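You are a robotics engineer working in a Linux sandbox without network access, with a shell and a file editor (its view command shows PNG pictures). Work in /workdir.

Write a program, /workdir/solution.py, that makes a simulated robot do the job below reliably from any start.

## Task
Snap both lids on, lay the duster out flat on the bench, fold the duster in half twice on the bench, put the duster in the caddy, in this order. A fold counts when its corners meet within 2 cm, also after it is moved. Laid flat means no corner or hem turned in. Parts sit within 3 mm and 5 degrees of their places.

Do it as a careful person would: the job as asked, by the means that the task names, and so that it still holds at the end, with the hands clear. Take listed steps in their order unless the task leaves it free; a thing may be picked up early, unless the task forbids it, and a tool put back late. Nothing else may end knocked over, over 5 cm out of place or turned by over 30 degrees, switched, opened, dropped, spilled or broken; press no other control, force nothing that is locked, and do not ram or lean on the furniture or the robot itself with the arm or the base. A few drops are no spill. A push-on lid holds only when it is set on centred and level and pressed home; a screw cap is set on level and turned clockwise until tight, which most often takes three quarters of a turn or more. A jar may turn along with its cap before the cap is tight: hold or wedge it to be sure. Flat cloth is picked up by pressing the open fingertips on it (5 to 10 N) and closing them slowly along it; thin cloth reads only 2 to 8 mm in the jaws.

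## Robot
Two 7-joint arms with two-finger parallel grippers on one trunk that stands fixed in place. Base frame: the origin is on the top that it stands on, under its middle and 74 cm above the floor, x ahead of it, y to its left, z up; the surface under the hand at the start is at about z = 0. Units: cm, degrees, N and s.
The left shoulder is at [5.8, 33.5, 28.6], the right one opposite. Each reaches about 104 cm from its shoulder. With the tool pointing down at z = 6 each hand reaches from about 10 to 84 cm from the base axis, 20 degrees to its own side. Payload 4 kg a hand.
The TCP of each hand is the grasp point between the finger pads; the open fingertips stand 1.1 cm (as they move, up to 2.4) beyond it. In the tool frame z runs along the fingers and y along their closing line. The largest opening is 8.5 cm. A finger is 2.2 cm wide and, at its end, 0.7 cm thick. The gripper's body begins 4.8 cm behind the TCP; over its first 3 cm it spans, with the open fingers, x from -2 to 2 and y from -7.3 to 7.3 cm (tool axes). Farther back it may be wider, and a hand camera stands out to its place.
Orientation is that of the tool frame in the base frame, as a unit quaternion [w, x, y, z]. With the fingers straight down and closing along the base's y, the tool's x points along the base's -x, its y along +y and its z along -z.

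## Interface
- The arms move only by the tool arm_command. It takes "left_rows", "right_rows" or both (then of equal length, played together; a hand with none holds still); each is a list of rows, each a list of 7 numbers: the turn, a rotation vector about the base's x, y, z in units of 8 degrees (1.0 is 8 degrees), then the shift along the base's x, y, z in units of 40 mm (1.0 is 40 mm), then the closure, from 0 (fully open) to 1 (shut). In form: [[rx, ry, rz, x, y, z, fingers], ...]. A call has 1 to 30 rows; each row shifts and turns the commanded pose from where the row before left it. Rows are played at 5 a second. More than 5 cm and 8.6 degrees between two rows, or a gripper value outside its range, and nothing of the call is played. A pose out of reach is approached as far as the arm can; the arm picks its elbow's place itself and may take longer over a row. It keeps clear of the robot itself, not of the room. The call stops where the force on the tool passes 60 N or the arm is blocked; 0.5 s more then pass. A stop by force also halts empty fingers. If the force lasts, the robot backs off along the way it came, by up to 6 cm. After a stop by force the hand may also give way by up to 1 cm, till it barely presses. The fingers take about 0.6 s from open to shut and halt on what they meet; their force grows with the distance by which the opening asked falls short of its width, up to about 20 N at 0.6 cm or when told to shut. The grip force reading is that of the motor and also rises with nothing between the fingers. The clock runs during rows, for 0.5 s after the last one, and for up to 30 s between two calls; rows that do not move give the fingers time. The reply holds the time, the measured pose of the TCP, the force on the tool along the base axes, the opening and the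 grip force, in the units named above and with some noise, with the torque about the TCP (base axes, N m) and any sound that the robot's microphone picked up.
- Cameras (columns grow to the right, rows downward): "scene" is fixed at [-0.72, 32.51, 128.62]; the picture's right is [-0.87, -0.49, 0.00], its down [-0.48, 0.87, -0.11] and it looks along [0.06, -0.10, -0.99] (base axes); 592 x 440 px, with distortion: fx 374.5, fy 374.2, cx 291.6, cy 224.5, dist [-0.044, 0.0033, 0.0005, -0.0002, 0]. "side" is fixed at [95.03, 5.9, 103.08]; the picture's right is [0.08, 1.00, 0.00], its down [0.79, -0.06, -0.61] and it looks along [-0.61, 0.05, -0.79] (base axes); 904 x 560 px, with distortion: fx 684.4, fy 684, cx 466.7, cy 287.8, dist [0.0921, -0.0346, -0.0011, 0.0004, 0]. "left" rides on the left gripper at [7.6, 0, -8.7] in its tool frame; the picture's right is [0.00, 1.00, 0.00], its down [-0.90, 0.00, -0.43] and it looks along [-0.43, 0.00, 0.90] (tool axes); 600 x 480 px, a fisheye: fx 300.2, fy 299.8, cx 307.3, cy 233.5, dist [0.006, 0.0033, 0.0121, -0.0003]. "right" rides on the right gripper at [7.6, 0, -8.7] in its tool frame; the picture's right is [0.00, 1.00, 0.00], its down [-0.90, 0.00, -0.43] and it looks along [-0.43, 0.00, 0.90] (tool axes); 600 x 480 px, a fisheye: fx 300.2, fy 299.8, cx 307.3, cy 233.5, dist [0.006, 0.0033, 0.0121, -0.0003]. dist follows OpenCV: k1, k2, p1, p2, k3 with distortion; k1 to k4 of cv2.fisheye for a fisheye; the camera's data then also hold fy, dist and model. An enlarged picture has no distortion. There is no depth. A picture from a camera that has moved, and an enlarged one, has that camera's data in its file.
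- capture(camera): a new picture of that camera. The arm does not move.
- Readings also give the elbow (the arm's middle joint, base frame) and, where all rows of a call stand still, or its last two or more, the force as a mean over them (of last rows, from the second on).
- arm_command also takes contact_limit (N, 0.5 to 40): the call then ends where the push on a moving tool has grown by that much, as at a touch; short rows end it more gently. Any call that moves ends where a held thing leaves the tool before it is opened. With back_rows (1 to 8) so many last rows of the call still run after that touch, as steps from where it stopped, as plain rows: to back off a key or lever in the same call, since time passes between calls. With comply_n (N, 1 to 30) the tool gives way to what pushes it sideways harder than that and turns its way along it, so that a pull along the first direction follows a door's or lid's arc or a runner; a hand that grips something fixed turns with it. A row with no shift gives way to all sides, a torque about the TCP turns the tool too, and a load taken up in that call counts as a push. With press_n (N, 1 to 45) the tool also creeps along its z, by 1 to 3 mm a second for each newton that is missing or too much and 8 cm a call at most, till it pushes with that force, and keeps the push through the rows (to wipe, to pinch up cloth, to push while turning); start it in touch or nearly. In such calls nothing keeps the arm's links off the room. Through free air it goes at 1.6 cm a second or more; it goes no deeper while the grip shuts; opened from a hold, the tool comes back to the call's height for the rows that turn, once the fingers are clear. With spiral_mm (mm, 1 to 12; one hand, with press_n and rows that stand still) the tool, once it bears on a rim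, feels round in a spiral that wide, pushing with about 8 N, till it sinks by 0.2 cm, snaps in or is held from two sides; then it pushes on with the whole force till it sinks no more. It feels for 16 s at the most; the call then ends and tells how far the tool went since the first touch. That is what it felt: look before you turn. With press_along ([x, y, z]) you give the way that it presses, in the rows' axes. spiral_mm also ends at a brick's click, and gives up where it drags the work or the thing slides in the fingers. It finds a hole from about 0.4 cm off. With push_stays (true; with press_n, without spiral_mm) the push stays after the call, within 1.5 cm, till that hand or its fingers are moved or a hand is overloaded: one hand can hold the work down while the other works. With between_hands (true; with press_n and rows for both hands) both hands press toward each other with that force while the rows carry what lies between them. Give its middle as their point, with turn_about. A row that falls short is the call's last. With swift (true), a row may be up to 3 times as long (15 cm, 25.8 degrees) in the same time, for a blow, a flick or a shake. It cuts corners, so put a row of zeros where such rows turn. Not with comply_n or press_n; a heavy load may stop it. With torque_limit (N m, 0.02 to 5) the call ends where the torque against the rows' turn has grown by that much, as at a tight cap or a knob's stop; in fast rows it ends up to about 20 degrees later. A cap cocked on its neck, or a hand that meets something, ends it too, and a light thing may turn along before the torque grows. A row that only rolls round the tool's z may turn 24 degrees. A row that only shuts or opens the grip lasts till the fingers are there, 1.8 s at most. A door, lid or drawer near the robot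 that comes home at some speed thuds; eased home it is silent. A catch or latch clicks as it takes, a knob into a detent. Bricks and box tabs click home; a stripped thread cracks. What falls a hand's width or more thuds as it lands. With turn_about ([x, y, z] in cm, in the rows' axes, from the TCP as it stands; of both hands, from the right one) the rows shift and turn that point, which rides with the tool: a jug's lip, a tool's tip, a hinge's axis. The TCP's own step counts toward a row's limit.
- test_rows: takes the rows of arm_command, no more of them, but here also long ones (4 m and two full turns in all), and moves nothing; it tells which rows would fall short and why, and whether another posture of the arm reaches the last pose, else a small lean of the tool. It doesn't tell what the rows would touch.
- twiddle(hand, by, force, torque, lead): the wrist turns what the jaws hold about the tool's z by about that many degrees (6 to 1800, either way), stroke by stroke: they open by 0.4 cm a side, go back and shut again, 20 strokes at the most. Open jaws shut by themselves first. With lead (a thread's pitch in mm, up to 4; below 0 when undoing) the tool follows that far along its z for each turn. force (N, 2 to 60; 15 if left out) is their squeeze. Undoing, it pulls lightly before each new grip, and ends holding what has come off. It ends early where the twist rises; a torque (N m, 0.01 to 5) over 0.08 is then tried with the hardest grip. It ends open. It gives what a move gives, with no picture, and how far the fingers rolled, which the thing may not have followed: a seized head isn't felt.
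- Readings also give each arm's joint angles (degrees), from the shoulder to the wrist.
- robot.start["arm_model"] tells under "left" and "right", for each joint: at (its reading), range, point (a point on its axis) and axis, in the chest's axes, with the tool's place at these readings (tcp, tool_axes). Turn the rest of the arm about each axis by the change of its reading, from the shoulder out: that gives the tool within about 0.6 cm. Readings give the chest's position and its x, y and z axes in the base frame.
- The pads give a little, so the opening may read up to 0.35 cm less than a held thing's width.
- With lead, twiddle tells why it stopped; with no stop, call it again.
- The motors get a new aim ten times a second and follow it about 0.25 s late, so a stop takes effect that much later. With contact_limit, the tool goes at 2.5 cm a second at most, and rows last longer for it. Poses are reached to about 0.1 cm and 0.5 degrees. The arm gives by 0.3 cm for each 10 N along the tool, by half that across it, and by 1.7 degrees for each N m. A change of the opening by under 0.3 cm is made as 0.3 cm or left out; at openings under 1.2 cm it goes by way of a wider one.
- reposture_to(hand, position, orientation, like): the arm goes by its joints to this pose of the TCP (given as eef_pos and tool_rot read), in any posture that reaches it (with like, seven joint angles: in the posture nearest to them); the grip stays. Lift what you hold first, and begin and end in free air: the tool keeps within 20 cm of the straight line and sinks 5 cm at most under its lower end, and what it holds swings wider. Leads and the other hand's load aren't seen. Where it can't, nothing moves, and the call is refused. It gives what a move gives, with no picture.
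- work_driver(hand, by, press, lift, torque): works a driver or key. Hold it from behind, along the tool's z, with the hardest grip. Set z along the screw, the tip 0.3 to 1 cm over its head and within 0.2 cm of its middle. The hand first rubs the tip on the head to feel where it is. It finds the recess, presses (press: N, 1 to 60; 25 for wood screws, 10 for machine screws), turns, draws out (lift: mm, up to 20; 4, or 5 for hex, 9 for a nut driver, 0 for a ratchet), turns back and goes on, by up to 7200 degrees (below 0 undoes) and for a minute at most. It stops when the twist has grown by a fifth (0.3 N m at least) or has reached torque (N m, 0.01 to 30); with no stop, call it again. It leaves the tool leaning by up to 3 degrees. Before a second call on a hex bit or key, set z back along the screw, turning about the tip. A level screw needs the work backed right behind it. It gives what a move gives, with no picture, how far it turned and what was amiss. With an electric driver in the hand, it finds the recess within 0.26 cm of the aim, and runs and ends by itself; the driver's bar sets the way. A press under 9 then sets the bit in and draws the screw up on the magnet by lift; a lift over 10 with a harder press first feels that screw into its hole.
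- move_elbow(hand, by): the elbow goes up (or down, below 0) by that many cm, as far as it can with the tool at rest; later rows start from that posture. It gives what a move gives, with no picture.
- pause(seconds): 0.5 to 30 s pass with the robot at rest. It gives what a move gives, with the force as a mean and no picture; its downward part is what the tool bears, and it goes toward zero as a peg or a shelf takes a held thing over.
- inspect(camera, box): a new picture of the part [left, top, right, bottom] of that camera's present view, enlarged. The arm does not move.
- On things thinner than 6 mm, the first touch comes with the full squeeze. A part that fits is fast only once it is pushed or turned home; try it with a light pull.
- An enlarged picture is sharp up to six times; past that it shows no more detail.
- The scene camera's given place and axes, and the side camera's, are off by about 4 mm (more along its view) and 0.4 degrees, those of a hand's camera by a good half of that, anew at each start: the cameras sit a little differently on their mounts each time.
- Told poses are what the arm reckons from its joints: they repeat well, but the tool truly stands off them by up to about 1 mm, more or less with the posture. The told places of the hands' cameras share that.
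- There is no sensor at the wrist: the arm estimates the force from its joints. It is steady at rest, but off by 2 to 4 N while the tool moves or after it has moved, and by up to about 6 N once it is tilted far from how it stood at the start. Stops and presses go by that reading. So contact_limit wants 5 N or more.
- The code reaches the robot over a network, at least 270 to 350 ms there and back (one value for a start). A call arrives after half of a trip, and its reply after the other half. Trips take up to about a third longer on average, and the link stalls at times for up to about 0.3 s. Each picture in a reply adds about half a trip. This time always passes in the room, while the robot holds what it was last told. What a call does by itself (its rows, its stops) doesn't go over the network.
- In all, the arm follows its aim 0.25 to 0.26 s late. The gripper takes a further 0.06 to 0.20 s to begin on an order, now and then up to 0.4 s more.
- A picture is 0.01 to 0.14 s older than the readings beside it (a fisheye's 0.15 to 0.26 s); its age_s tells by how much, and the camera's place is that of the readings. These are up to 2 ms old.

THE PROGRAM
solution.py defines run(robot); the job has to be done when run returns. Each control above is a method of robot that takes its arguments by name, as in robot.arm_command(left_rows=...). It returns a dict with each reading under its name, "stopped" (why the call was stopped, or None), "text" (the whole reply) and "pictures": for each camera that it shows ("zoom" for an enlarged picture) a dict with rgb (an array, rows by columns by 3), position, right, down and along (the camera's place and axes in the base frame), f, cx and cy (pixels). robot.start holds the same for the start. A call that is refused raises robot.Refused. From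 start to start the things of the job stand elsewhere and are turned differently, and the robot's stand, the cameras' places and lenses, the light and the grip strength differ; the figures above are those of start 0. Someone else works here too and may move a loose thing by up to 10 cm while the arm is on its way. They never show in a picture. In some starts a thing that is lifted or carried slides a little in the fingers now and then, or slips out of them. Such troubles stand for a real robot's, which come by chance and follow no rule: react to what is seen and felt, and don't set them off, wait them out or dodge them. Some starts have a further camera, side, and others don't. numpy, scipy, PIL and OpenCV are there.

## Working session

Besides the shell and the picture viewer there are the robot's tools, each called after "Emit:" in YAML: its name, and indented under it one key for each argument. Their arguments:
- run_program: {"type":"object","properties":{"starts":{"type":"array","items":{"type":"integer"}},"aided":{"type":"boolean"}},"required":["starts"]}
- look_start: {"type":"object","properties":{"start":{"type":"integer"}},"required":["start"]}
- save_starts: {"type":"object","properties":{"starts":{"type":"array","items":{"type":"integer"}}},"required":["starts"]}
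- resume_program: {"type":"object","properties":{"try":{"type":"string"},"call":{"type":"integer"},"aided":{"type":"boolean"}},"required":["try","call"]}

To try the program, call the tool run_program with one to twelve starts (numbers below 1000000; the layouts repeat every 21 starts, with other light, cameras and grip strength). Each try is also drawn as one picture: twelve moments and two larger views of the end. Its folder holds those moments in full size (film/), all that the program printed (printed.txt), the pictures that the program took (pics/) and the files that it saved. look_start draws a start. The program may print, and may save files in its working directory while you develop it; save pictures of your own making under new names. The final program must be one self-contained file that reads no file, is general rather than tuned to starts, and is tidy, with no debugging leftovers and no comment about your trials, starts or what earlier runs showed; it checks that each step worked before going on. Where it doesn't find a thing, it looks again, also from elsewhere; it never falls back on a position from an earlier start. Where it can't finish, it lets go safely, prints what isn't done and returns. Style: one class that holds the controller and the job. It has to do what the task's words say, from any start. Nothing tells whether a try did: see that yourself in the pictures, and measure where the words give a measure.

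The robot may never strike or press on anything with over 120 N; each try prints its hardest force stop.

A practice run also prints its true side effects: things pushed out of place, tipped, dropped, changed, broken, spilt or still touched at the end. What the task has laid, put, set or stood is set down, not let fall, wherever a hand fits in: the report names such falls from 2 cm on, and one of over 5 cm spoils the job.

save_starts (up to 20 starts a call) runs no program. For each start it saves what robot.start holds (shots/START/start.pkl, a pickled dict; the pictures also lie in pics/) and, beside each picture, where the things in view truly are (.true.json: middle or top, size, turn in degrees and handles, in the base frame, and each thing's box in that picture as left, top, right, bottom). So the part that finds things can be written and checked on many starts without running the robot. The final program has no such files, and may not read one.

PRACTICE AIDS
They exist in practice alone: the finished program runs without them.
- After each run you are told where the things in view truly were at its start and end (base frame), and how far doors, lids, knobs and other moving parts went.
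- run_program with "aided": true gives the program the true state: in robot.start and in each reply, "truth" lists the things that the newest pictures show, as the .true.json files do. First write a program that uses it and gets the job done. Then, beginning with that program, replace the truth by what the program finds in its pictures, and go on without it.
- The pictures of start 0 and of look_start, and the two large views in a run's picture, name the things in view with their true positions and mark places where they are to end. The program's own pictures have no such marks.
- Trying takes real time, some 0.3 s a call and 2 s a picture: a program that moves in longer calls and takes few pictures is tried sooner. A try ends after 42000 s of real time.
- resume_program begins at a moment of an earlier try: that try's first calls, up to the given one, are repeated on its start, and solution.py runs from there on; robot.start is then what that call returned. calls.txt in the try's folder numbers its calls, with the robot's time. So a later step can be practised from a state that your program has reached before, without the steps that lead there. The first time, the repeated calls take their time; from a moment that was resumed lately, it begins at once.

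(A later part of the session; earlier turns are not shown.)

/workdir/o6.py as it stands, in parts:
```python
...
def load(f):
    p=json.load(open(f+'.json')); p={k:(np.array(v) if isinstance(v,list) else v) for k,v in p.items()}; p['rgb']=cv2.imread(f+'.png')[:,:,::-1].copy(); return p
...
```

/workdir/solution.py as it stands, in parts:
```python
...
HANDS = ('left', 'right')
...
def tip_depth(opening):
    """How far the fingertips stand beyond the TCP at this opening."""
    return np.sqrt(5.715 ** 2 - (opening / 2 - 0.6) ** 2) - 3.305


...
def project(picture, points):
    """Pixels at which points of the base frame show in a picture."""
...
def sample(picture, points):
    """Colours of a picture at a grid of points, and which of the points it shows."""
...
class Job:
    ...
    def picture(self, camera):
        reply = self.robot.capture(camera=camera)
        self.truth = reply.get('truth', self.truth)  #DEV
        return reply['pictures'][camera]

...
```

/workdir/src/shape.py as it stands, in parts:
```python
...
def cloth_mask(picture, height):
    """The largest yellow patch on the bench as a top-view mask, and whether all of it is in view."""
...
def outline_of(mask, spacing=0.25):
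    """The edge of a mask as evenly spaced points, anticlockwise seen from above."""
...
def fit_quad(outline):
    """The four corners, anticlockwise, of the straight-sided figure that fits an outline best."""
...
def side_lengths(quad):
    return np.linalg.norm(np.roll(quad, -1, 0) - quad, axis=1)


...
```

View /workdir/runs/070_start4/film.png

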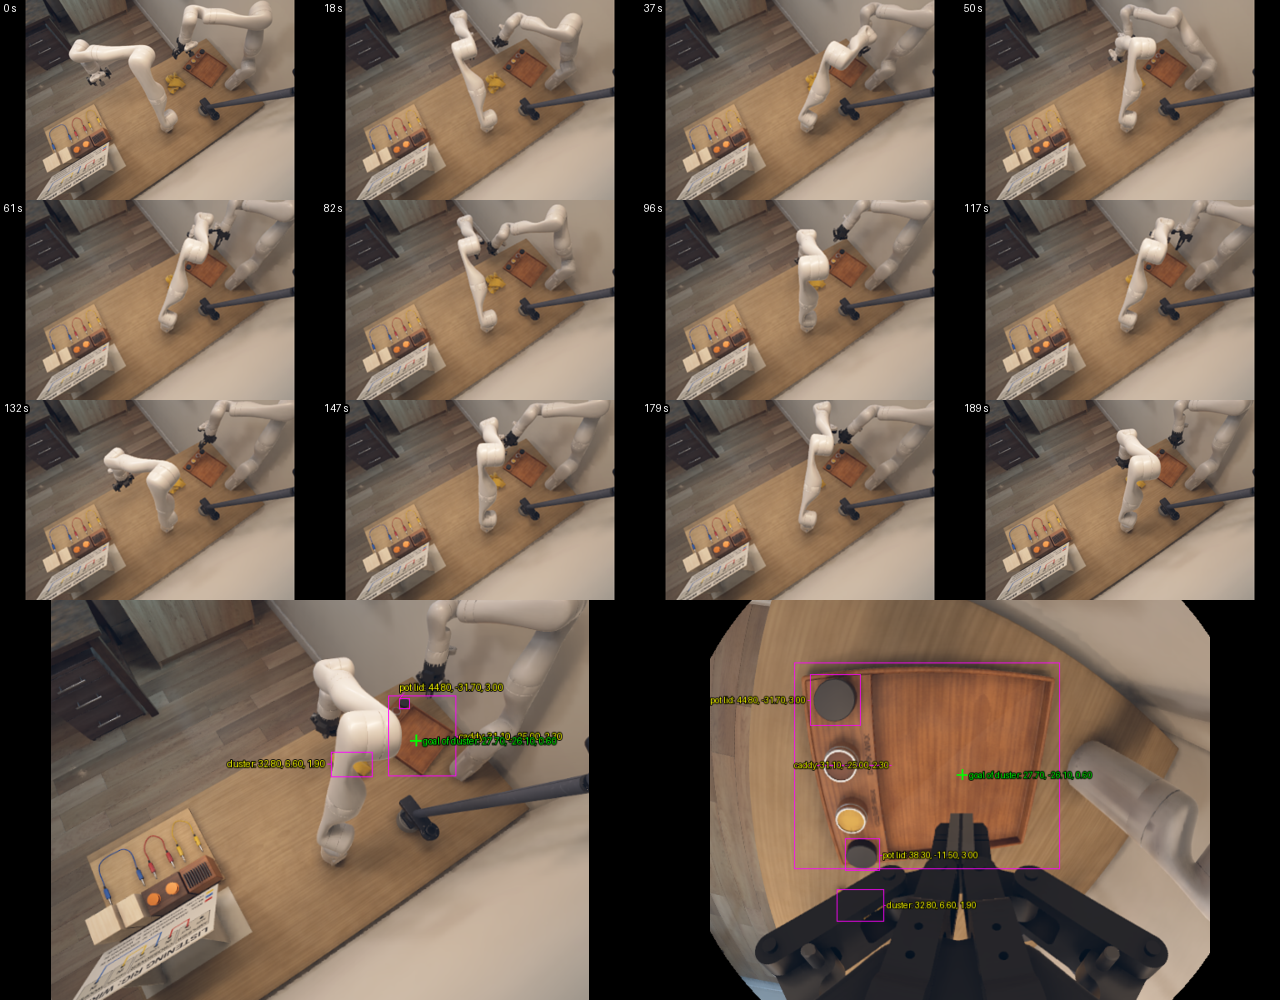

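```bash
cd /workdir && grep -H "^GAPS" runs/069_start*/log.txt | sed 's/runs.069_start//; s/.log.txt:GAPS//' | cut -c1-170
```

```text
21 fold1 along [ 1.9 -1.7 -1.7  1.6] across [ 15.5 -15.3 -15.6  15.3] z [0.1 0.1 0.5 1.3] top 1.3 max 1.3
21 fold2 along [ 0.1 -0.6  0.3  0.3] across [ 0.1 -0.3  0.1  0.2] z [0.1 1.2 0.9 0.7] top 1.7 max 1.4
21 fold1 along [ 2.6  2.1 -2.2 -2.6] across [ 15.5  15.1 -15.3 -15.2] z [0.8 1.  0.7 0.5] top 1.6 max 0.7
21 fold2 along [ 0.1 -0.1  0.2 -0.1] across [-0.2  0.3 -0.2  0. ] z [0.1 0.3 1.  1.2] top 1.5 max 1.1
21 fold1 along [ 0.1  0.  -0.2 -0.1] across [-15.7  15.2  15.9 -15.5] z [0.7 1.3 0.1 0.1] top 1.3 max 1.4
21 fold2 along [ 0.4 -0.2  0.3 -0.6] across [-0.2  0.1  0.4 -0.1] z [0.9 0.6 0.1 1.5] top 1.6 max 1.7
22 fold1 along [ 0.5  0.9 -0.9 -0.4] across [-16.  -14.9  15.5  15.4] z [0.1 1.  1.2 0.3] top 1.6 max 1.5
22 fold2 along [-0.3 -0.5  0.5  0.2] across [-0.2 -0.3  0.5  0.1] z [0.9 0.7 0.2 0.2] top 2.3 max 1.4
22 hang along [-0.1 -0.   0.   0.1] across [-0.1 -0.3  0.4  0. ] z [24.6 24.3 24.6 24.3] top 24.6 max 0.8
22 fold1 along [ 0.4 -0.2 -0.3  0.1] across [-15.5 -15.4  15.6  15.4] z [0.1 1.4 1.3 0.8] top 1.6 max 1.4
22 fold2 along [-0.   0.3 -0.1 -0.2] across [ 0.   0.3 -0.1 -0.3] z [0.8 0.4 0.4 0.1] top 1.5 max 0.8
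22 hang along [ 0.1  0.  -0.  -0.1] across [-0.1 -0.3  0.1  0.3] z [24.6 24.8 24.2 24. ] top 24.8 max 1.0
22 laid along [ 0.3  0.2 -0.2 -0.3] across [-0.  -0.3  0.1  0.3] z [3.8 4.1 3.5 3.4] top 4.1 max 1.0
22 stow along [ 0.4  0.4 -0.3 -0.6] across [-0.2 -0.4  0.1  0.4] z [0.7 0.9 1.  1.3] top 3.1 max 1.3
25 fold1 along [ 0.3  0.1 -0.5  0.2] across [-15.5  15.4  15.8 -15.6] z [0.9 0.1 0.2 1.2] top 1.3 max 0.7
25 fold2 along [-0.1 -0.1 -0.1  0.2] across [-0.2 -0.2  0.2  0.2] z [0.6 0.1 0.3 0.5] top 1.7 max 0.6
26 fold1 along [ 0.7 -0.3 -0.2 -0.1] across [-15.4  15.2  15.4 -15.2] z [0.6 0.8 1.2 1.7] top 1.7 max 1.4
27 fold1 along [ 0.5 -0.3 -0.8  0.7] across [-15.5  15.4  15.7 -15.5] z [0.1 0.1 0.3 0.5] top 1.1 max 0.6
27 fold2 along [-0.3  0.2  0.1 -0.1] across [-0.1 -0.1  0.2 -0.1] z [0.6 0.1 0.3 0.4] top 1.8 max 0.7
27 hang along [-0.1  0.1  0.1 -0. ] across [-0.1 -0.2  0.3 -0. ] z [24.1 24.  24.1 24.1] top 24.1 max 0.5
27 laid along [-0.1  0.1  0.  -0.1] across [-0.1 -0.2  0.3 -0.1] z [3.2 3.1 3.2 3.1] top 3.5 max 0.5
27 stow along [-0.1  0.1  0.1 -0.1] across [ 0.  -0.3  0.2  0. ] z [1.2 0.7 0.9 1. ] top 2.9 max 0.6
29 fold1 along [ 0.1  0.1 -0.1 -0.1] across [-15.9  15.7  15.6 -15.5] z [0.3 0.7 0.5 0.1] top 1.2 max 0.5
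29 fold2 along [ 0.4 -0.  -0.  -0.3] across [ 0.  -0.1  0.1 -0. ] z [0.7 0.5 0.3 1. ] top 1.6 max 0.8
29 hang along [ 0.1 -0.1 -0.2  0.1] across [-0.1  0.1  0.1 -0.1] z [24.6 24.3 24.  24.1] top 24.6 max 0.7
29 laid along [ 0.1 -0.  -0.2  0.2] across [-0.2  0.1  0.1 -0.1] z [4.2 4.  3.7 3.9] top 4.2 max 0.6
29 stow along [ 0.2 -0.1 -0.3  0.3] across [-0.1  0.1  0.2 -0.2] z [0.9 1.1 1.6 0.7] top 2.6 max 1.2
32 fold1 along [-0.1 -0.4 -0.2  0.7] across [-15.6 -15.6  15.7  15.5] z [0.2 0.1 0.1 0.2] top 1.6 max 0.9
32 fold2 along [-0.1  0.3  0.  -0.3] across [ 0.   0.4  0.1 -0.6] z [0.6 1.2 0.1 0.2] top 1.6 max 1.5
32 hang along [-0.1 -0.1  0.1  0. ] across [ 0.   0.4  0.1 -0.6] z [24.4 24.7 24.2 24.3] top 24.7 max 1.1
32 laid along [-0.   0.   0.1 -0. ] across [-0.1  0.5  0.2 -0.6] z [3.7 4.1 3.5 3.6] top 4.1 max 1.1
32 stow along [-0.1 -0.1  0.1  0.1] across [ 0.1  0.4  0.1 -0.5] z [1.4 1.8 0.7 0.8] top 2.2 max 1.3
34 fold1 along [ 0.3  0.2 -0.2 -0.4] across [-15.7 -15.6  15.8  15.6] z [0.1 0.3 0.5 0.3] top 1.1 max 0.3
34 fold2 along [-0.6 -0.1  0.4  0.2] across [-0.   0.3 -0.2 -0. ] z [1.1 1.1 0.3 0.1] top 1.6 max 1.3
34 hang along [-0.1 -0.1  0.1  0.1] across [-0.1  0.2 -0.2  0.1] z [24.4 24.5 24.7 24.4] top 24.7 max 0.5
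34 laid along [-0.2 -0.   0.2  0.1] across [-0.1  0.2 -0.2  0.1] z [3.7 3.8 3.9 3.6] top 3.9 max 0.4
34 stow along [-0.2 -0.   0.2  0.1] across [ 0.   0.2 -0.2  0. ] z [1.7 1.6 0.9 0.7] top 2.1 max 1.0
35 fold1 along [ 0.4 -0.4 -0.2  0.3] across [-15.8  15.6  15.8 -15.6] z [0.1 0.1 0.3 0.9] top 0.9 max 0.8
35 fold2 along [-0.2  0.1  0.2 -0. ] across [-0.1  0.1 -0.1  0. ] z [0.6 0.1 0.3 0.4] top 1.6 max 0.6
35 hang along [ 0.1 -0.1 -0.   0. ] across [ 0.1 -0.   0.  -0.1] z [24.2 24.1 24.3 24.3] top 24.4 max 0.3
35 laid along [ 0.1 -0.2  0.   0.1] across [ 0.1  0.   0.  -0.1] z [3.8 3.9 4.  3.9] top 4.0 max 0.3
35 stow along [ 0.1 -0.2  0.1  0.1] across [ 0.2 -0.  -0.1 -0.1] z [0.7 1.2 1.1 0.9] top 2.5 max 0.6
36 fold1 along [ 1.1  0.7 -0.8 -1. ] across [-15.7 -15.4  15.6  15.7] z [0.1 1.2 0.2 0.1] top 1.2 max 1.2
36 fold2 along [-0.1  0.1  0.  -0. ] across [-0.2  0.1 -0.2  0.1] z [0.9 0.3 0.2 0.1] top 1.5 max 0.9
36 hang along [-0.1  0.   0.1  0.1] across [-0.2  0.2 -0.  -0. ] z [24.8 24.8 24.6 24.3] top 24.8 max 0.5
36 fold1 along [-0.2  0.1  0.2 -0. ] across [ 15.7 -15.6 -15.6  15.5] z [0.1 0.1 0.8 0.7] top 1.1 max 0.7
36 fold2 along [ 0.5 -0.7 -0.2  0.3] across [ 0.1  0.  -0.2  0. ] z [0.1 1.7 0.6 0.5] top 1.7 max 2.0
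36 hang along [-0.  -0.2 -0.   0.3] across [-0.5  0.1 -0.   0.5] z [23.2 24.5 24.7 24.8] top 24.8 max 1.9
36 fold1 along [ 0.4 -0.1 -0.1 -0.1] across [-15.8  15.7  15.6 -15.6] z [0.4 0.8 0.1 0.1] top 1.4 max 0.7
36 fold2 along [ 0.1  0.1  0.2 -0.5] across [ 0.1 -0.3 -0.2  0.3] z [0.7 0.6 0.1 1. ] top 1.6 max 1.2
36 hang along [-0.   0.   0.1 -0.1] across [ 0.1 -0.2 -0.2  0.4] z [24.3 24.2 24.1 24.1] top 24.7 max 0.6
38 fold1 along [ 0.6  0.6 -0.5 -0.7] across [-15.7 -15.8  15.7  15.7] z [0.1 0.3 0.5 0.1] top 1.4 max 0.4
38 fold2 along [-0.2  0.1  0.   0. ] across [-0.1  0.2 -0.2 -0.1] z [0.9 0.9 0.5 0.1] top 1.5 max 0.9
38 hang along [-0.1 -0.   0.1  0.1] across [ 0.   0.2 -0.2 -0.1] z [24.7 24.9 24.6 24.2] top 25.1 max 0.8
38 laid along [-0.1  0.   0.1  0. ] across [ 0.   0.2 -0.2  0. ] z [4.1 4.2 3.9 3.5] top 4.3 max 0.7
38 stow along [-0.1  0.1  0.  -0.1] across [-0.   0.2 -0.1 -0. ] z [1.5 1.4 1.  0.7] top 2.0 max 0.8
41 fold1 along [-0.4 -0.9  0.3  0.9] across [-15.7 -15.8  15.8  15.5] z [0.4 0.1 0.3 0.5] top 1.4 max 0.7
41 fold2 along [ 0.   0.1  0.1 -0.3] across [-0.   0.8 -0.1 -0.5] z [0.6 1.6 0.2 0.3] top 1.7 max 1.9
41 hang along [-0.  -0.1  0.   0. ] across [ 0.1  0.8 -0.3 -0.5] z [24.8 25.  24.4 24.5] top 25.0 max 1.4
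41 laid along [-0.  0.  0. -0.] across [ 0.1  0.8 -0.3 -0.6] z [4.1 4.4 3.7 3.8] top 4.4 max 1.5
41 stow along [ 0.1 -0.2  0.1  0. ] across [ 0.1  0.6 -0.2 -0.5] z [1.3 2.2 0.8 0.9] top 2.6 max 1.7
```

```bash
cd /workdir && cat > o15.py <<'E'
import pickle,glob,numpy as np,solution as S,sys
for d in sorted(glob.glob('runs/069_start*')):
    s=d[-2:]+': '
    for f in sorted(glob.glob(d+'/v*_flat.pkl'))[:2]:
        p=pickle.load(open(f,'rb')); c=np.array(p['truth'][0]['own_corners'])[:,:2]
        q=S.fit_quad(S.outline_of(S.cloth_mask(p['pic'],0.2)[0]))
        c=np.array([c[np.argmin(np.linalg.norm(c-x,axis=1))] for x in q])
        s+=f' flat seen {S.side_lengths(q).round(1)} true {S.side_lengths(c).round(1)} shift {(q-c).mean(0).round(2)}'
    print(s)
    # close-up corners
    for f in sorted(glob.glob(d+'/v*_corner.pkl')):
        p=pickle.load(open(f,'rb')); pic=p['pic']; c=np.array(p['truth'][0]['own_corners'])
        k=int(f.split('/v')[1].split('_')[0])
E
python3 o15.py
```

```text
21:  flat seen [31.7 31.9 31.1 31.5] true [30.7 31.  30.8 31.4] shift [0.16 0.54] flat seen [31.2 31.1 31.6 32. ] true [30.2 31.1 31.1 31.3] shift [0.28 0.32]
22:  flat seen [32.  31.2 31.8 32. ] true [31.1 31.  31.3 31.3] shift [0.49 0.32] flat seen [32.1 31.5 31.7 32.2] true [30.8 31.4 31.2 31.5] shift [0.42 0.31]
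25:  flat seen [31.4 31.7 31.8 31.5] true [30.6 31.3 31.6 30.5] shift [-0.01  0.03]
26:  flat seen [32.1 31.8 32.2 32.1] true [29.6 31.4 31.2 30.3] shift [0.25 0.14] flat seen [32.  32.3 31.7 32.2] true [31.2 31.3 30.8 31.6] shift [0.75 0.03]
27:  flat seen [31.7 31.4 31.4 31.4] true [31.5 31.4 31.4 30.9] shift [0.33 0.13]
29:  flat seen [31.9 31.8 31.3 31.6] true [31.2 31.2 31.4 31.6] shift [0.25 0.4 ]
32:  flat seen [31.  31.7 31.2 31.2] true [30.9 31.5 31.2 31. ] shift [0.07 0.24]
34:  flat seen [31.3 31.2 31.3 30.9] true [31.3 30.9 30.8 30.6] shift [0.35 0.22]
35:  flat seen [31.1 31.4 31.4 31.5] true [31.  31.6 31.4 31.4] shift [ 0.35 -0.02]
36:  flat seen [31.4 31.3 31.3 31.6] true [30.9 31.3 31.2 31.2] shift [ 0.47 -0.09] flat seen [31.4 31.7 31.4 31.5] true [31.1 31.1 31.1 31.4] shift [ 0.41 -0.13]
38:  flat seen [31.7 31.9 31.4 31.5] true [31.5 31.4 31.6 31.2] shift [0.4  0.65]
41:  flat seen [31.3 31.3 31.1 31.3] true [31.2 31.3 31.3 31.1] shift [ 0.36 -0.  ]
```

```bash
cd /workdir && grep -H "DUSTER \(before\|pressed\|lifted\|after\)" runs/*/log.txt | cut -c1-190 | head -20; grep -A3 "DUSTER held" runs/069_start41/log.txt runs/069_start36/log.txt | grep -v "  \. " | cut -c1-200 | head -10;  grep "DUSTER \(held\|off\)\|NOTE pat" runs/069_start41/log.txt runs/069_start36/log.txt runs/069_start26/log.txt| cut -c10-170
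```

```text
runs/054_start13/log.txt:DUSTER before own [[31.5, -3.4, 7.2], [28.0, -4.8, 0.4], [27.7, 26.6, 0.1], [31.7, 26.3, 7.5]] open 0.51 top 7.5 sides 7.8 31.4 8.4 29.7 diag 31.1 32.1
runs/054_start13/log.txt:DUSTER before own [[29.1, 11.5, 0.7], [27.7, 10.8, 0.3], [33.2, 12.1, 5.7], [32.9, 12.6, 6.1]] open 0.26 top 7.5 sides 1.6 7.8 0.7 6.7 diag 6.5 8.0
runs/055_start13/log.txt:DUSTER before own [[33.6, -3.6, 7.1], [28.0, -5.0, 0.4], [27.7, 26.5, 0.1], [33.9, 26.3, 7.1]] open 0.53 top 7.1 sides 8.8 31.5 9.4 29.9 diag 31.5 32.5
runs/055_start13/log.txt:DUSTER before own [[28.7, 12.1, 0.8], [28.5, 12.7, 0.3], [34.0, 12.9, 7.4], [33.8, 12.5, 7.7]] open 0.26 top 7.8 sides 0.8 9.0 0.5 8.6 diag 8.5 9.1
runs/056_start0/log.txt:DUSTER before own [[42.6, 20.7, 0.8], [31.8, 19.5, 0.1], [34.2, -8.4, 0.1], [42.2, -5.4, 3.7]] open 0.4 top 6.0 sides 10.9 28.0 9.3 26.3 diag 30.3 27.2
runs/061_start14/log.txt:DUSTER before own [[23.2, 22.8, 1.4], [24.6, -8.3, 2.1], [54.4, -8.2, 0.8], [54.0, 22.5, 1.3]] open 0.99 top 2.1 sides 31.1 29.8 30.7 30.8 diag 44.0 42.6
runs/061_start14/log.txt:DUSTER pressed own [[22.4, 22.4, 0.1], [24.5, -7.3, 0.1], [54.4, -8.2, 0.9], [53.8, 22.5, 1.3]] open 0.98 top 1.7 sides 29.8 29.9 30.7 31.4 diag 44.3 41.8
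runs/061_start14/log.txt:DUSTER lifted own [[22.5, 22.4, 0.7], [23.7, -7.8, 1.2], [54.4, -8.2, 0.9], [53.8, 22.5, 1.3]] open 0.99 top 1.8 sides 30.2 30.7 30.7 31.3 diag 44.2 42.7
runs/061_start14/log.txt:DUSTER pressed own [[22.5, 22.4, 0.7], [23.8, -7.8, 1.3], [54.6, -8.1, 0.0], [54.1, 22.8, 0.0]] open 0.99 top 1.8 sides 30.2 30.8 30.9 31.6 diag 44.3 43.1
runs/061_start14/log.txt:DUSTER lifted own [[22.5, 22.4, 0.7], [23.8, -7.8, 1.3], [54.4, -8.2, 0.8], [53.8, 22.5, 1.2]] open 0.99 top 1.8 sides 30.2 30.6 30.7 31.3 diag 44.2 42.6
runs/061_start14/log.txt:DUSTER after own [[22.5, 22.4, 0.7], [23.8, -7.8, 1.3], [54.4, -8.2, 0.8], [53.8, 22.5, 1.2]] open 0.99 top 1.8 sides 30.2 30.6 30.7 31.3 diag 44.2 42.6
runs/069_start41/log.txt:DUSTER held own [[53.7, 33.6, 0.6], [25.9, 31.8, 3.3], [24.8, 2.5, 3.1], [54.5, 2.3, 0.3]] open 0.96 top 3.3 sides 28.0 29.3 29.8 31.3 diag 42.5 41.2
runs/069_start41/log.txt-NOTE pat [6, 3] [[16.0, -4.0], [6.0, 0.0]]
--
runs/069_start41/log.txt:DUSTER held own [[29.2, 32.4, 3.2], [27.1, 33.0, 0.1], [26.2, 1.6, 0.6], [26.9, 1.9, 2.7]] open 0.5 top 3.2 sides 3.8 31.4 2.2 30.6 diag 31.1 31.2
runs/069_start41/log.txt-NOTE pat [4, 0] [[12.0, -0.0], [6.0, 0.0]]
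--
runs/069_start41/log.txt:DUSTER held own [[29.0, 16.9, 2.8], [29.2, 16.3, 2.8], [26.9, 16.9, 0.3], [27.3, 17.3, 0.8]] open 0.26 top 3.6 sides 0.6 3.4 0.8 2.7 diag 3.3 2.9
runs/069_start41/log.txt-NOTE pat [4, 1] [[9.0, 6.0], [3.0, -6.0]]
--
runs/069_start36/log.txt:DUSTER held own [[54.6, -7.4, 0.5], [53.0, 22.9, 1.2], [25.3, 22.9, 3.2], [25.0, -6.6, 2.8]] open 0.95 top 3.2 sides 30.4 27.8 29.5 29.7 diag 42.2 40.7
start41/log.txt:DUSTER held own [[53.7, 33.6, 0.6], [25.9, 31.8, 3.3], [24.8, 2.5, 3.1], [54.5, 2.3, 0.3]] open 0.96 top 3.3 sides 28.0 29.3 29.8 31.3 diag 42.5 
start41/log.txt:NOTE pat [6, 3] [[16.0, -4.0], [6.0, 0.0]]
start41/log.txt:DUSTER off own [[53.6, 33.6, 0.6], [22.5, 32.7, 0.1], [23.1, 1.5, 0.2], [54.4, 2.3, 0.3]] open 0.99 top 0.7 sides 31.1 31.2 31.3 31.3 diag 44.3 4
start41/log.txt:DUSTER held own [[29.2, 32.4, 3.2], [27.1, 33.0, 0.1], [26.2, 1.6, 0.6], [26.9, 1.9, 2.7]] open 0.5 top 3.2 sides 3.8 31.4 2.2 30.6 diag 31.1 31.
start41/log.txt:NOTE pat [4, 0] [[12.0, -0.0], [6.0, 0.0]]
start41/log.txt:DUSTER off own [[26.7, 33.0, 0.4], [27.2, 33.1, 0.1], [26.0, 1.5, 0.3], [25.4, 1.8, 0.5]] open 0.5 top 1.4 sides 0.6 31.6 0.7 31.2 diag 31.5 31.4
start41/log.txt:DUSTER held own [[29.0, 16.9, 2.8], [29.2, 16.3, 2.8], [26.9, 16.9, 0.3], [27.3, 17.3, 0.8]] open 0.26 top 3.6 sides 0.6 3.4 0.8 2.7 diag 3.3 2.9
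start41/log.txt:NOTE pat [4, 1] [[9.0, 6.0], [3.0, -6.0]]
start41/log.txt:DUSTER off own [[26.6, 17.0, 0.6], [26.5, 16.2, 1.6], [26.5, 17.1, 0.2], [26.9, 17.5, 0.3]] open 0.27 top 1.7 sides 1.3 1.7 0.6 0.7 diag 0.4 1.9
start36/log.txt:DUSTER held own [[54.6, -7.4, 0.5], [53.0, 22.9, 1.2], [25.3, 22.9, 3.2], [25.0, -6.6, 2.8]] open 0.95 top 3.2 sides 30.4 27.8 29.5 29.7 diag 42.
start36/log.txt:NOTE pat [7, 7] [[9.0, -4.0], [6.0, 0.0]]
start36/log.txt:DUSTER off own [[54.5, -7.4, 0.5], [52.9, 22.9, 1.2], [22.7, 23.7, 0.1], [23.1, -7.1, 0.7]] open 0.98 top 1.2 sides 30.4 30.2 30.8 31.4 diag 44.5
start36/log.txt:DUSTER held own [[25.3, 22.2, 3.5], [54.1, 23.9, 0.1], [54.6, -7.3, 0.5], [25.0, -6.8, 2.7]] open 0.98 top 3.5 sides 29.0 31.2 29.7 29.0 diag 41.
start36/log.txt:NOTE pat [8, 7] [[9.0, -4.0], [6.0, 0.0]]
start36/log.txt:DUSTER off own [[22.5, 23.7, 0.1], [53.9, 23.9, 0.1], [54.4, -7.2, 0.5], [23.3, -7.4, 0.1]] open 1.0 top 0.9 sides 31.4 31.1 31.1 31.1 diag 44.4 
start36/log.txt:DUSTER held own [[24.9, 23.5, 0.2], [26.7, 23.5, 2.4], [27.9, -7.6, 2.6], [26.7, -7.8, 0.1]] open 0.52 top 2.6 sides 2.8 31.1 2.8 31.4 diag 31.3 
start36/log.txt:NOTE pat [4, 5] [[9.0, -2.0], [6.0, 0.0]]
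start36/log.txt:DUSTER off own [[24.7, 23.5, 0.1], [25.1, 23.2, 1.2], [26.5, -7.8, 0.2], [26.7, -7.9, 0.1]] open 0.51 top 1.2 sides 1.2 31.0 0.2 31.5 diag 31.4 3
start36/log.txt:DUSTER held own [[28.8, 12.2, 3.1], [28.7, 11.9, 3.2], [26.5, 12.1, 0.2], [26.5, 11.9, 0.1]] open 0.26 top 3.2 sides 0.3 3.7 0.2 3.8 diag 3.7 3.8
start36/log.txt:NOTE pat [3, 2] [[6.0, 6.0], [6.0, -6.0]]
start36/log.txt:DUSTER off own [[26.7, 12.6, 0.9], [26.5, 12.3, 0.3], [26.6, 12.6, 0.2], [26.6, 12.3, 0.1]] open 0.27 top 1.5 sides 0.7 0.3 0.3 0.9 diag 0.7 0.2
start36/log.txt:DUSTER held own [[54.6, -7.6, 0.3], [52.4, 22.0, 0.9], [25.4, 22.9, 3.2], [24.9, -6.4, 2.8]] open 0.96 top 3.2 sides 29.7 27.1 29.3 29.8 diag 42.
start36/log.txt:NOTE pat [6, 7] [[9.0, -4.0], [6.0, 0.0]]
start36/log.txt:DUSTER off own [[53.8, -8.0, 0.4], [52.1, 21.9, 0.9], [22.8, 24.0, 0.1], [22.2, -6.6, 0.9]] open 1.0 top 1.0 sides 30.0 29.4 30.6 31.6 diag 44.6 
start36/log.txt:DUSTER held own [[25.4, 22.8, 3.2], [54.1, 22.6, 0.1], [54.6, -7.8, 0.5], [24.8, -6.8, 2.6]] open 0.97 top 3.2 sides 28.9 30.4 29.9 29.6 diag 42.
start36/log.txt:NOTE pat [8, 6] [[9.0, -4.0], [6.0, 0.0]]
start36/log.txt:DUSTER off own [[23.3, 23.9, 0.1], [54.1, 22.6, 0.1], [54.5, -7.8, 0.5], [23.0, -7.0, 0.1]] open 1.0 top 1.2 sides 30.8 30.4 31.5 30.9 diag 44.5 
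start36/log.txt:DUSTER held own [[24.8, -6.2, 3.2], [25.3, 22.5, 3.5], [54.0, 24.4, 0.2], [54.5, -6.9, 0.1]] open 0.96 top 3.5 sides 28.7 29.0 31.3 29.9 diag 42.
start36/log.txt:NOTE pat [8, 6] [[9.0, -4.0], [6.0, 0.0]]
start36/log.txt:DUSTER off own [[22.8, -6.9, 0.1], [22.6, 23.6, 0.1], [54.0, 24.4, 0.2], [54.4, -6.9, 0.1]] open 0.99 top 1.4 sides 30.5 31.4 31.3 31.6 diag 44.2
start36/log.txt:DUSTER held own [[25.5, -7.7, 0.1], [25.4, 23.5, 0.1], [26.5, 23.1, 2.7], [26.3, -7.4, 2.4]] open 0.51 top 2.7 sides 31.2 2.9 30.5 2.5 diag 30.9 
start36/log.txt:NOTE pat [3, 4] [[9.0, -2.0], [6.0, 0.0]]
start36/log.txt:DUSTER off own [[25.5, -7.8, 0.1], [25.3, 23.5, 0.1], [25.2, 23.5, 0.8], [25.4, -7.6, 0.7]] open 0.52 top 1.1 sides 31.3 0.7 31.1 0.6 diag 31.3 3
start36/log.txt:DUSTER held own [[26.1, 11.9, 0.1], [29.1, 12.2, 3.1], [29.0, 12.1, 3.2], [26.9, 11.9, 2.2]] open 0.26 top 3.2 sides 4.3 0.2 2.3 2.2 diag 4.2 2.4
start36/log.txt:NOTE pat [5, 3] [[3.0, 6.0], [9.0, -4.0]]
start36/log.txt:DUSTER off own [[25.6, 11.9, 0.1], [26.8, 12.0, 1.7], [26.3, 12.2, 0.6], [25.8, 12.0, 0.5]] open 0.26 top 1.7 sides 2.0 1.2 0.5 0.5 diag 0.9 1.6
start36/log.txt:DUSTER held own [[25.0, -6.6, 2.7], [53.4, -5.5, 0.8], [54.1, 24.9, 0.3], [25.4, 22.8, 3.2]] open 0.96 top 3.2 sides 28.5 30.4 28.9 29.4 diag 43.
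start36/log.txt:NOTE pat [7, 5] [[9.0, -4.0], [6.0, 0.0]]
start36/log.txt:DUSTER off own [[23.2, -6.9, 0.1], [53.4, -5.5, 0.8], [54.1, 24.9, 0.2], [22.7, 23.6, 0.7]] open 0.99 top 0.8 sides 30.2 30.4 31.4 30.5 diag 44.3
start36/log.txt:DUSTER held own [[54.1, 24.6, 0.1], [54.7, -6.6, 0.1], [25.1, -6.8, 2.7], [25.4, 22.7, 3.3]] open 0.97 top 3.3 sides 31.2 29.7 29.5 28.9 diag 42.
start36/log.txt:NOTE pat [7, 6] [[9.0, -4.0], [6.0, 0.0]]
start36/log.txt:DUSTER off own [[54.0, 24.6, 0.1], [54.6, -6.6, 0.1], [23.3, -7.2, 0.1], [22.8, 23.7, 0.1]] open 0.98 top 0.7 sides 31.2 31.3 30.9 31.2 diag 44.2
start36/log.txt:DUSTER held own [[26.7, 23.5, 2.8], [26.6, -7.6, 1.9], [25.6, -7.5, 0.1], [25.6, 23.6, 0.1]] open 0.5 top 2.8 sides 31.1 2.1 31.1 2.9 diag 31.1 3
start36/log.txt:NOTE pat [3, 2] [[9.0, -2.0], [6.0, 0.0]]
start36/log.txt:DUSTER off own [[25.1, 23.8, 0.4], [25.6, -7.7, 0.8], [25.6, -7.6, 0.1], [25.6, 23.6, 0.1]] open 0.53 top 1.4 sides 31.5 0.7 31.2 0.6 diag 31.4 3
start36/log.txt:DUSTER held own [[29.2, 11.4, 3.6], [26.6, 11.8, 0.9], [26.5, 11.8, 0.1], [29.4, 11.2, 3.3]] open 0.25 top 3.6 sides 3.8 0.8 4.4 0.4 diag 4.4 3.7
start36/log.txt:NOTE pat [3, 1] [[3.0, 6.0], [9.0, -4.0]]
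start36/log.txt:DUSTER off own [[26.6, 11.5, 0.7], [26.6, 11.9, 0.6], [26.5, 11.8, 0.1], [27.2, 11.3, 1.0]] open 0.25 top 1.6 sides 0.4 0.5 1.2 0.7 diag 0.7 0.9
start26/log.txt:DUSTER held own [[25.6, 31.1, 1.7], [24.9, 0.9, 2.4], [54.7, -1.4, 0.1], [55.7, 30.2, 0.1]] open 0.98 top 2.4 sides 30.2 30.0 31.6 30.2 diag 43.7
start26/log.txt:NOTE pat [8, 2] [[16.0, -2.0], [6.0, 0.0]]
start26/log.txt:DUSTER off own [[24.1, 31.3, 0.1], [23.4, 0.2, 0.8], [54.7, -1.4, 0.1], [55.6, 30.2, 0.1]] open 1.0 top 0.8 sides 31.1 31.3 31.6 31.5 diag 44.8 4
start26/log.txt:DUSTER held own [[54.6, 33.0, 0.1], [55.8, 1.5, 0.1], [25.1, 0.4, 2.1], [25.6, 30.4, 0.9]] open 0.99 top 2.1 sides 31.5 30.8 30.0 29.1 diag 44.0 
start26/log.txt:NOTE pat [7, 3] [[16.0, -2.0], [6.0, 0.0]]
start26/log.txt:DUSTER off own [[54.6, 33.0, 0.1], [55.8, 1.5, 0.1], [24.3, 0.1, 0.5], [24.4, 31.2, 1.7]] open 1.0 top 1.7 sides 31.5 31.5 31.1 30.3 diag 44.7 43
start26/log.txt:DUSTER held own [[53.0, 34.5, 0.1], [55.5, 2.9, 0.2], [25.1, 0.8, 2.3], [25.4, 30.3, 0.5]] open 0.96 top 2.3 sides 31.7 30.5 29.6 27.9 diag 43.8 
start26/log.txt:NOTE pat [9, 4] [[16.0, -2.0], [6.0, 0.0]]
start26/log.txt:DUSTER off own [[53.0, 34.5, 0.1], [55.4, 2.9, 0.2], [24.2, 0.2, 0.5], [23.7, 30.8, 1.6]] open 1.0 top 1.6 sides 31.7 31.3 30.6 29.6 diag 44.8 42
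start26/log.txt:DUSTER held own [[25.7, 30.3, 1.2], [25.6, 1.1, 0.6], [53.8, -0.6, 0.1], [54.2, 30.9, 0.1]] open 0.96 top 2.7 sides 29.2 28.3 31.5 28.5 diag 41.8
start26/log.txt:NOTE pat [10, 5] [[16.0, -2.0], [6.0, 0.0]]
start26/log.txt:DUSTER off own [[22.9, 31.4, 0.8], [24.0, 1.1, 1.5], [53.6, -0.5, 0.1], [54.1, 30.9, 0.1]] open 1.0 top 1.5 sides 30.3 29.7 31.4 31.2 diag 44.3 4
start26/log.txt:DUSTER held own [[24.7, 31.2, 0.1], [26.5, 1.0, 0.8], [26.3, -0.1, 2.0], [26.1, 30.3, 0.2]] open 0.51 top 2.0 sides 30.3 1.6 30.5 1.7 diag 31.4 2
start26/log.txt:NOTE pat [6, -1] [[16.0, 0.0], [6.0, 0.0]]
start26/log.txt:DUSTER off own [[24.4, 30.8, 0.6], [25.4, 0.2, 0.8], [25.2, 0.0, 1.2], [25.2, 30.6, 1.7]] open 0.5 top 1.7 sides 30.6 0.5 30.6 1.4 diag 30.8 30.4
start26/log.txt:DUSTER held own [[25.6, 30.9, 0.9], [25.0, 0.7, 2.8], [25.3, 0.2, 2.3], [25.5, 29.8, 0.2]] open 0.46 top 2.8 sides 30.3 0.8 29.7 1.3 diag 30.7 29
start26/log.txt:NOTE pat [8, 3] [[16.0, -2.0], [6.0, 0.0]]
start26/log.txt:DUSTER off own [[22.6, 31.3, 1.5], [23.4, 0.6, 1.3], [24.1, 0.0, 0.5], [25.3, 29.9, 1.0]] open 0.51 top 1.6 sides 30.7 1.2 29.9 3.1 diag 31.4 29.
start26/log.txt:DUSTER held own [[39.4, 31.4, 0.1], [38.6, -0.2, 0.1], [36.5, -0.6, 0.1], [34.9, 29.6, 0.1]] open 0.5 top 3.2 sides 31.6 2.1 30.2 4.8 diag 32.1 3
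start26/log.txt:NOTE pat [9, 6] [[16.0, -2.0], [6.0, 0.0]]
start26/log.txt:DUSTER off own [[37.7, 31.8, 0.1], [37.6, 0.2, 0.1], [35.6, -0.2, 0.1], [33.2, 29.9, 0.1]] open 0.54 top 1.6 sides 31.6 2.0 30.2 4.9 diag 32.1 30
start26/log.txt:DUSTER held own [[55.4, 0.1, 1.0], [54.0, 31.1, 1.9], [25.6, 31.0, 1.9], [25.1, 0.5, 1.9]] open 0.99 top 1.9 sides 31.0 28.4 30.5 30.3 diag 42.9 
start26/log.txt:NOTE pat [8, 6] [[16.0, -2.0], [6.0, 0.0]]
start26/log.txt:DUSTER off own [[55.4, 0.1, 1.0], [53.9, 31.1, 1.9], [23.9, 31.4, 0.4], [24.2, 0.2, 0.1]] open 1.0 top 1.9 sides 31.0 30.0 31.2 31.2 diag 44.4 42
start26/log.txt:DUSTER held own [[55.8, 0.0, 0.1], [24.5, -0.5, 0.8], [25.7, 31.0, 1.9], [55.4, 30.7, 0.8]] open 0.98 top 1.9 sides 31.3 31.5 29.7 30.7 diag 43.2
start26/log.txt:NOTE pat [8, 1] [[16.0, -2.0], [6.0, 0.0]]
start26/log.txt:DUSTER off own [[54.7, -0.9, 0.1], [23.1, -0.4, 0.1], [23.8, 31.1, 0.1], [55.1, 30.1, 0.8]] open 1.0 top 0.8 sides 31.6 31.5 31.3 31.0 diag 44.5 
start26/log.txt:DUSTER held own [[25.1, 0.6, 2.0], [55.7, 1.1, 1.4], [55.6, 32.0, 0.1], [25.6, 30.9, 1.8]] open 0.99 top 2.0 sides 30.6 30.9 30.1 30.3 diag 43.8 
start26/log.txt:NOTE pat [7, 2] [[16.0, -2.0], [6.0, 0.0]]
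start26/log.txt:DUSTER off own [[24.3, 0.2, 0.4], [55.7, 1.1, 1.4], [55.6, 32.0, 0.1], [24.1, 31.2, 0.1]] open 1.0 top 1.4 sides 31.4 30.9 31.5 31.0 diag 44.6 43
```

```bash
cd /workdir && cat > o16.py <<'E'
import pickle,glob,numpy as np,solution as S,cv2
ims=[]
for n in (26,34,22,38):
    f=sorted(glob.glob(f'runs/069_start{n}/v*_flat.pkl'))[0]
    p=pickle.load(open(f,'rb'))['pic']
    im=p['rgb'][250:480,100:520,::-1]
    ims.append(cv2.resize(im,None,fx=1.6,fy=1.6,interpolation=cv2.INTER_CUBIC))
cv2.imwrite('v/m.png',np.vstack([np.hstack(ims[:2]),np.hstack(ims[2:])]))
E
python3 o16.py
```

```text
(no output)
```

View /workdir/v/m.png

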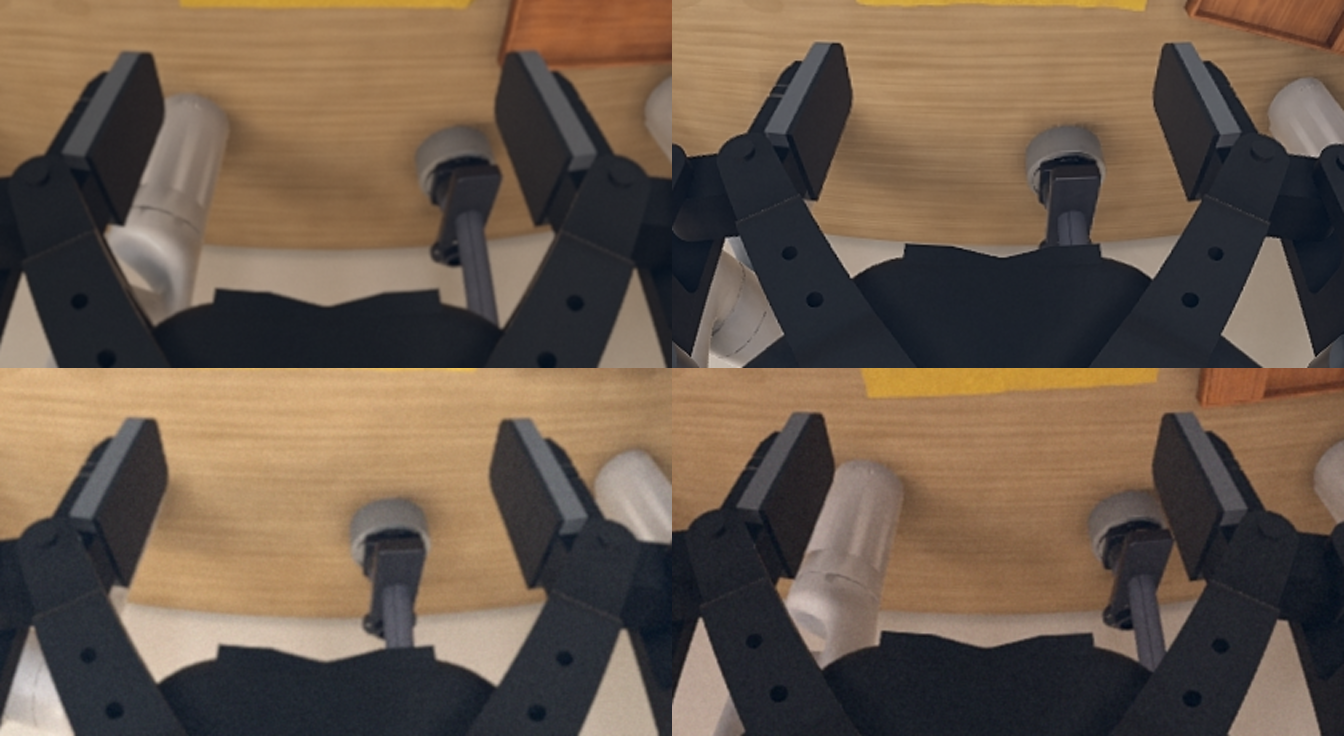

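```bash
cd /workdir && cat > o17.py <<'E'
import pickle,glob,numpy as np,cv2,time,sys
from solution import *
def mount_error(picture, tcp, rotation, opening, v=False):
    """How far a hand's camera truly sits from its told place, along its own axes."""
    edges = [([1.1, 0.6, 0.0], [1.1, 0.1, 0.0], [0, 0, 1.0]), ([0.9, 0.0, 0.0], [-0.9, 0.0, 0.0], [0, -1.0, 0.3]), ([-1.1, 0.0, -0.3], [-1.1, 0.0, -2.0], [0, -1.0, 0.0])]
    pairs = np.array([[(point + [0, opening / 2, tip_depth(opening)] + side * 0.07 * np.array(outward)) * [1, sign, 1] for side in (-1, 1)]
                      for sign in (-1, 1) for start, end, outward in edges for point in np.linspace(start, end, 8)])
    points = tcp + rotation.apply(pairs.reshape(-1, 3))
    axes = np.array([picture[k] for k in ('right', 'down', 'along')])
    error = np.zeros(3)
    for step in (0.08, 0.02):
        tries = error + step * (np.indices((21, 21, 21)).reshape(3, -1).T - 10) * [1, 1, 1.6 ]
        colours, _ = sample(picture, points - (tries @ axes)[:, None])
        red = np.log(colours[..., 0] + 10)
        score = np.clip(red[:, 1::2] - red[:, ::2], -0.2, 0.8).mean(1)
        error = tries[np.argmax(score)]
    return error, score.max(), project(picture, points - error @ axes)
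def of(n, h):
    s = pickle.load(open(f'shots/{n}/start.pkl', 'rb')); w, x, y, z = s[h + '_tool_rot']
    return s['pictures'][h], mount_error(s['pictures'][h], np.array(s[h + '_eef_pos']), Rotation.from_quat([x, y, z, w]), s[h + '_gripper_width'])
if __name__ == '__main__':
    ims = []; E = []
    for n in range(40):
        s = f'{n}'
        for h in HANDS:
            p, (e, sc, px) = of(n, h); s += f'  {h} {e.round(2)} {sc:.2f}'; E.append(e)
            if n in (26, 34, 22, 38):
                im = cv2.resize(p['rgb'][250:400, 130:490, ::-1], None, fx=2, fy=2, interpolation=cv2.INTER_CUBIC)
                for k, q in enumerate(px): cv2.circle(im, (int((q[0] - 129.5) * 2), int((q[1] - 249.5) * 2)), 1, (0, 255 * (k % 2), 255), -1)
                ims.append(im)
        print(s)
    print(np.mean(E, 0), np.std(E, 0))
    cv2.imwrite('v/m.png', np.vstack([np.hstack(ims[k:k + 2]) for k in range(0, 8, 2)]))
E
time python3 o17.py
```

```text
0  left [ 0.2  0.3 -0.7] 0.52  right [-0.1   0.04  0.16] 0.49
1  left [-0.14  0.12  0.77] 0.50  right [-0.14  0.1  -0.32] 0.47
2  left [ 0.22  0.34 -0.29] 0.54  right [ 0.16 -0.32  0.19] 0.52
3  left [ 0.24 -0.14  0.06] 0.51  right [ 0.26  0.04 -0.13] 0.48
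4  left [ 0.28 -0.14  0.16] 0.46  right [ 0.28  0.12 -0.06] 0.57
5  left [-0.24 -0.12 -0.38] 0.49  right [ 0.08 -0.08 -0.03] 0.50
6  left [ 0.12 -0.06  0.7 ] 0.53  right [-0.2  -0.06 -0.26] 0.51
7  left [-0.22 -0.16 -0.48] 0.52  right [0.02 0.04 0.35] 0.48
8  left [-0.24  0.04  0.54] 0.49  right [-0.04 -0.14  0.51] 0.52
9  left [0.36 0.04 0.26] 0.53  right [-0.04  0.24  0.13] 0.51
10  left [-0.28 -0.08  0.06] 0.46  right [-0.52  0.08 -0.16] 0.49
11  left [-0.02  0.02  0.  ] 0.55  right [0.   0.06 0.32] 0.56
12  left [ 0.12 -0.04  0.61] 0.52  right [ 0.06  0.08 -0.38] 0.45
13  left [-0.1   0.04 -0.42] 0.51  right [0.04 0.28 0.26] 0.52
14  left [ 0.12 -0.04 -0.54] 0.51  right [-0.24 -0.06  0.35] 0.50
15  left [-0.16  0.26  0.22] 0.49  right [0.02 0.16 0.45] 0.51
16  left [-0.04 -0.14  0.03] 0.47  right [ 0.08 -0.06 -0.13] 0.52
17  left [-0.18 -0.02 -0.22] 0.47  right [-0.08  0.02  0.1 ] 0.53
18  left [-0.02  0.2   0.1 ] 0.49  right [-0.14 -0.24 -0.1 ] 0.52
19  left [-0.08 -0.24  0.13] 0.52  right [-0.18 -0.1  -0.03] 0.50
20  left [ 0.04  0.2  -0.13] 0.52  right [-0.04 -0.06  0.42] 0.50
21  left [ 0.32 -0.04 -0.03] 0.53  right [ 0.16 -0.1   0.03] 0.52
22  left [ 0.04 -0.04  0.48] 0.48  right [-0.02 -0.1   0.  ] 0.48
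23  left [-0.08 -0.12  0.29] 0.48  right [-0.08  0.08  0.1 ] 0.50
24  left [-0.26 -0.16  0.38] 0.53  right [ 0.02  0.   -0.54] 0.56
25  left [-0.08 -0.32  0.19] 0.51  right [ 0.14 -0.02 -0.13] 0.54
26  left [ 0.04 -0.12  0.74] 0.49  right [-0.04 -0.08 -0.03] 0.50
27  left [ 0.2  -0.08 -0.16] 0.48  right [ 0.12 -0.14 -0.35] 0.49
28  left [ 0.06  0.02 -0.22] 0.50  right [0.3  0.06 0.13] 0.53
29  left [ 0.24 -0.08  0.29] 0.50  right [ 0.12 -0.06  0.1 ] 0.49
30  left [ 0.22 -0.08  0.48] 0.52  right [-0.04  0.22 -0.16] 0.55
31  left [0.16 0.34 0.19] 0.55  right [ 0.02 -0.08  0.38] 0.54
32  left [-0.14  0.08 -0.32] 0.50  right [-0.32  0.18  0.  ] 0.56
33  left [0.2  0.32 0.32] 0.55  right [-0.02  0.52  0.06] 0.50
34  left [ 0.08  0.02 -0.42] 0.52  right [ 0.32 -0.08  0.51] 0.54
35  left [ 0.2   0.   -0.29] 0.50  right [ 0.1   0.02 -0.03] 0.56
36  left [ 0.08  0.04 -0.06] 0.52  right [0.12 0.44 0.19] 0.51
37  left [-0.02 -0.24 -0.26] 0.49  right [-0.1  -0.18  0.  ] 0.51
38  left [0.38 0.04 0.26] 0.51  right [-0.04  0.06  0.16] 0.49
39  left [0.08 0.1  0.03] 0.56  right [ 0.16 -0.16  0.16] 0.52
[0.02375 0.00975 0.0572 ] [0.17355385 0.16232664 0.31126863]
real	0m7.842s
user	0m6.061s
sys	0m2.164s
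```

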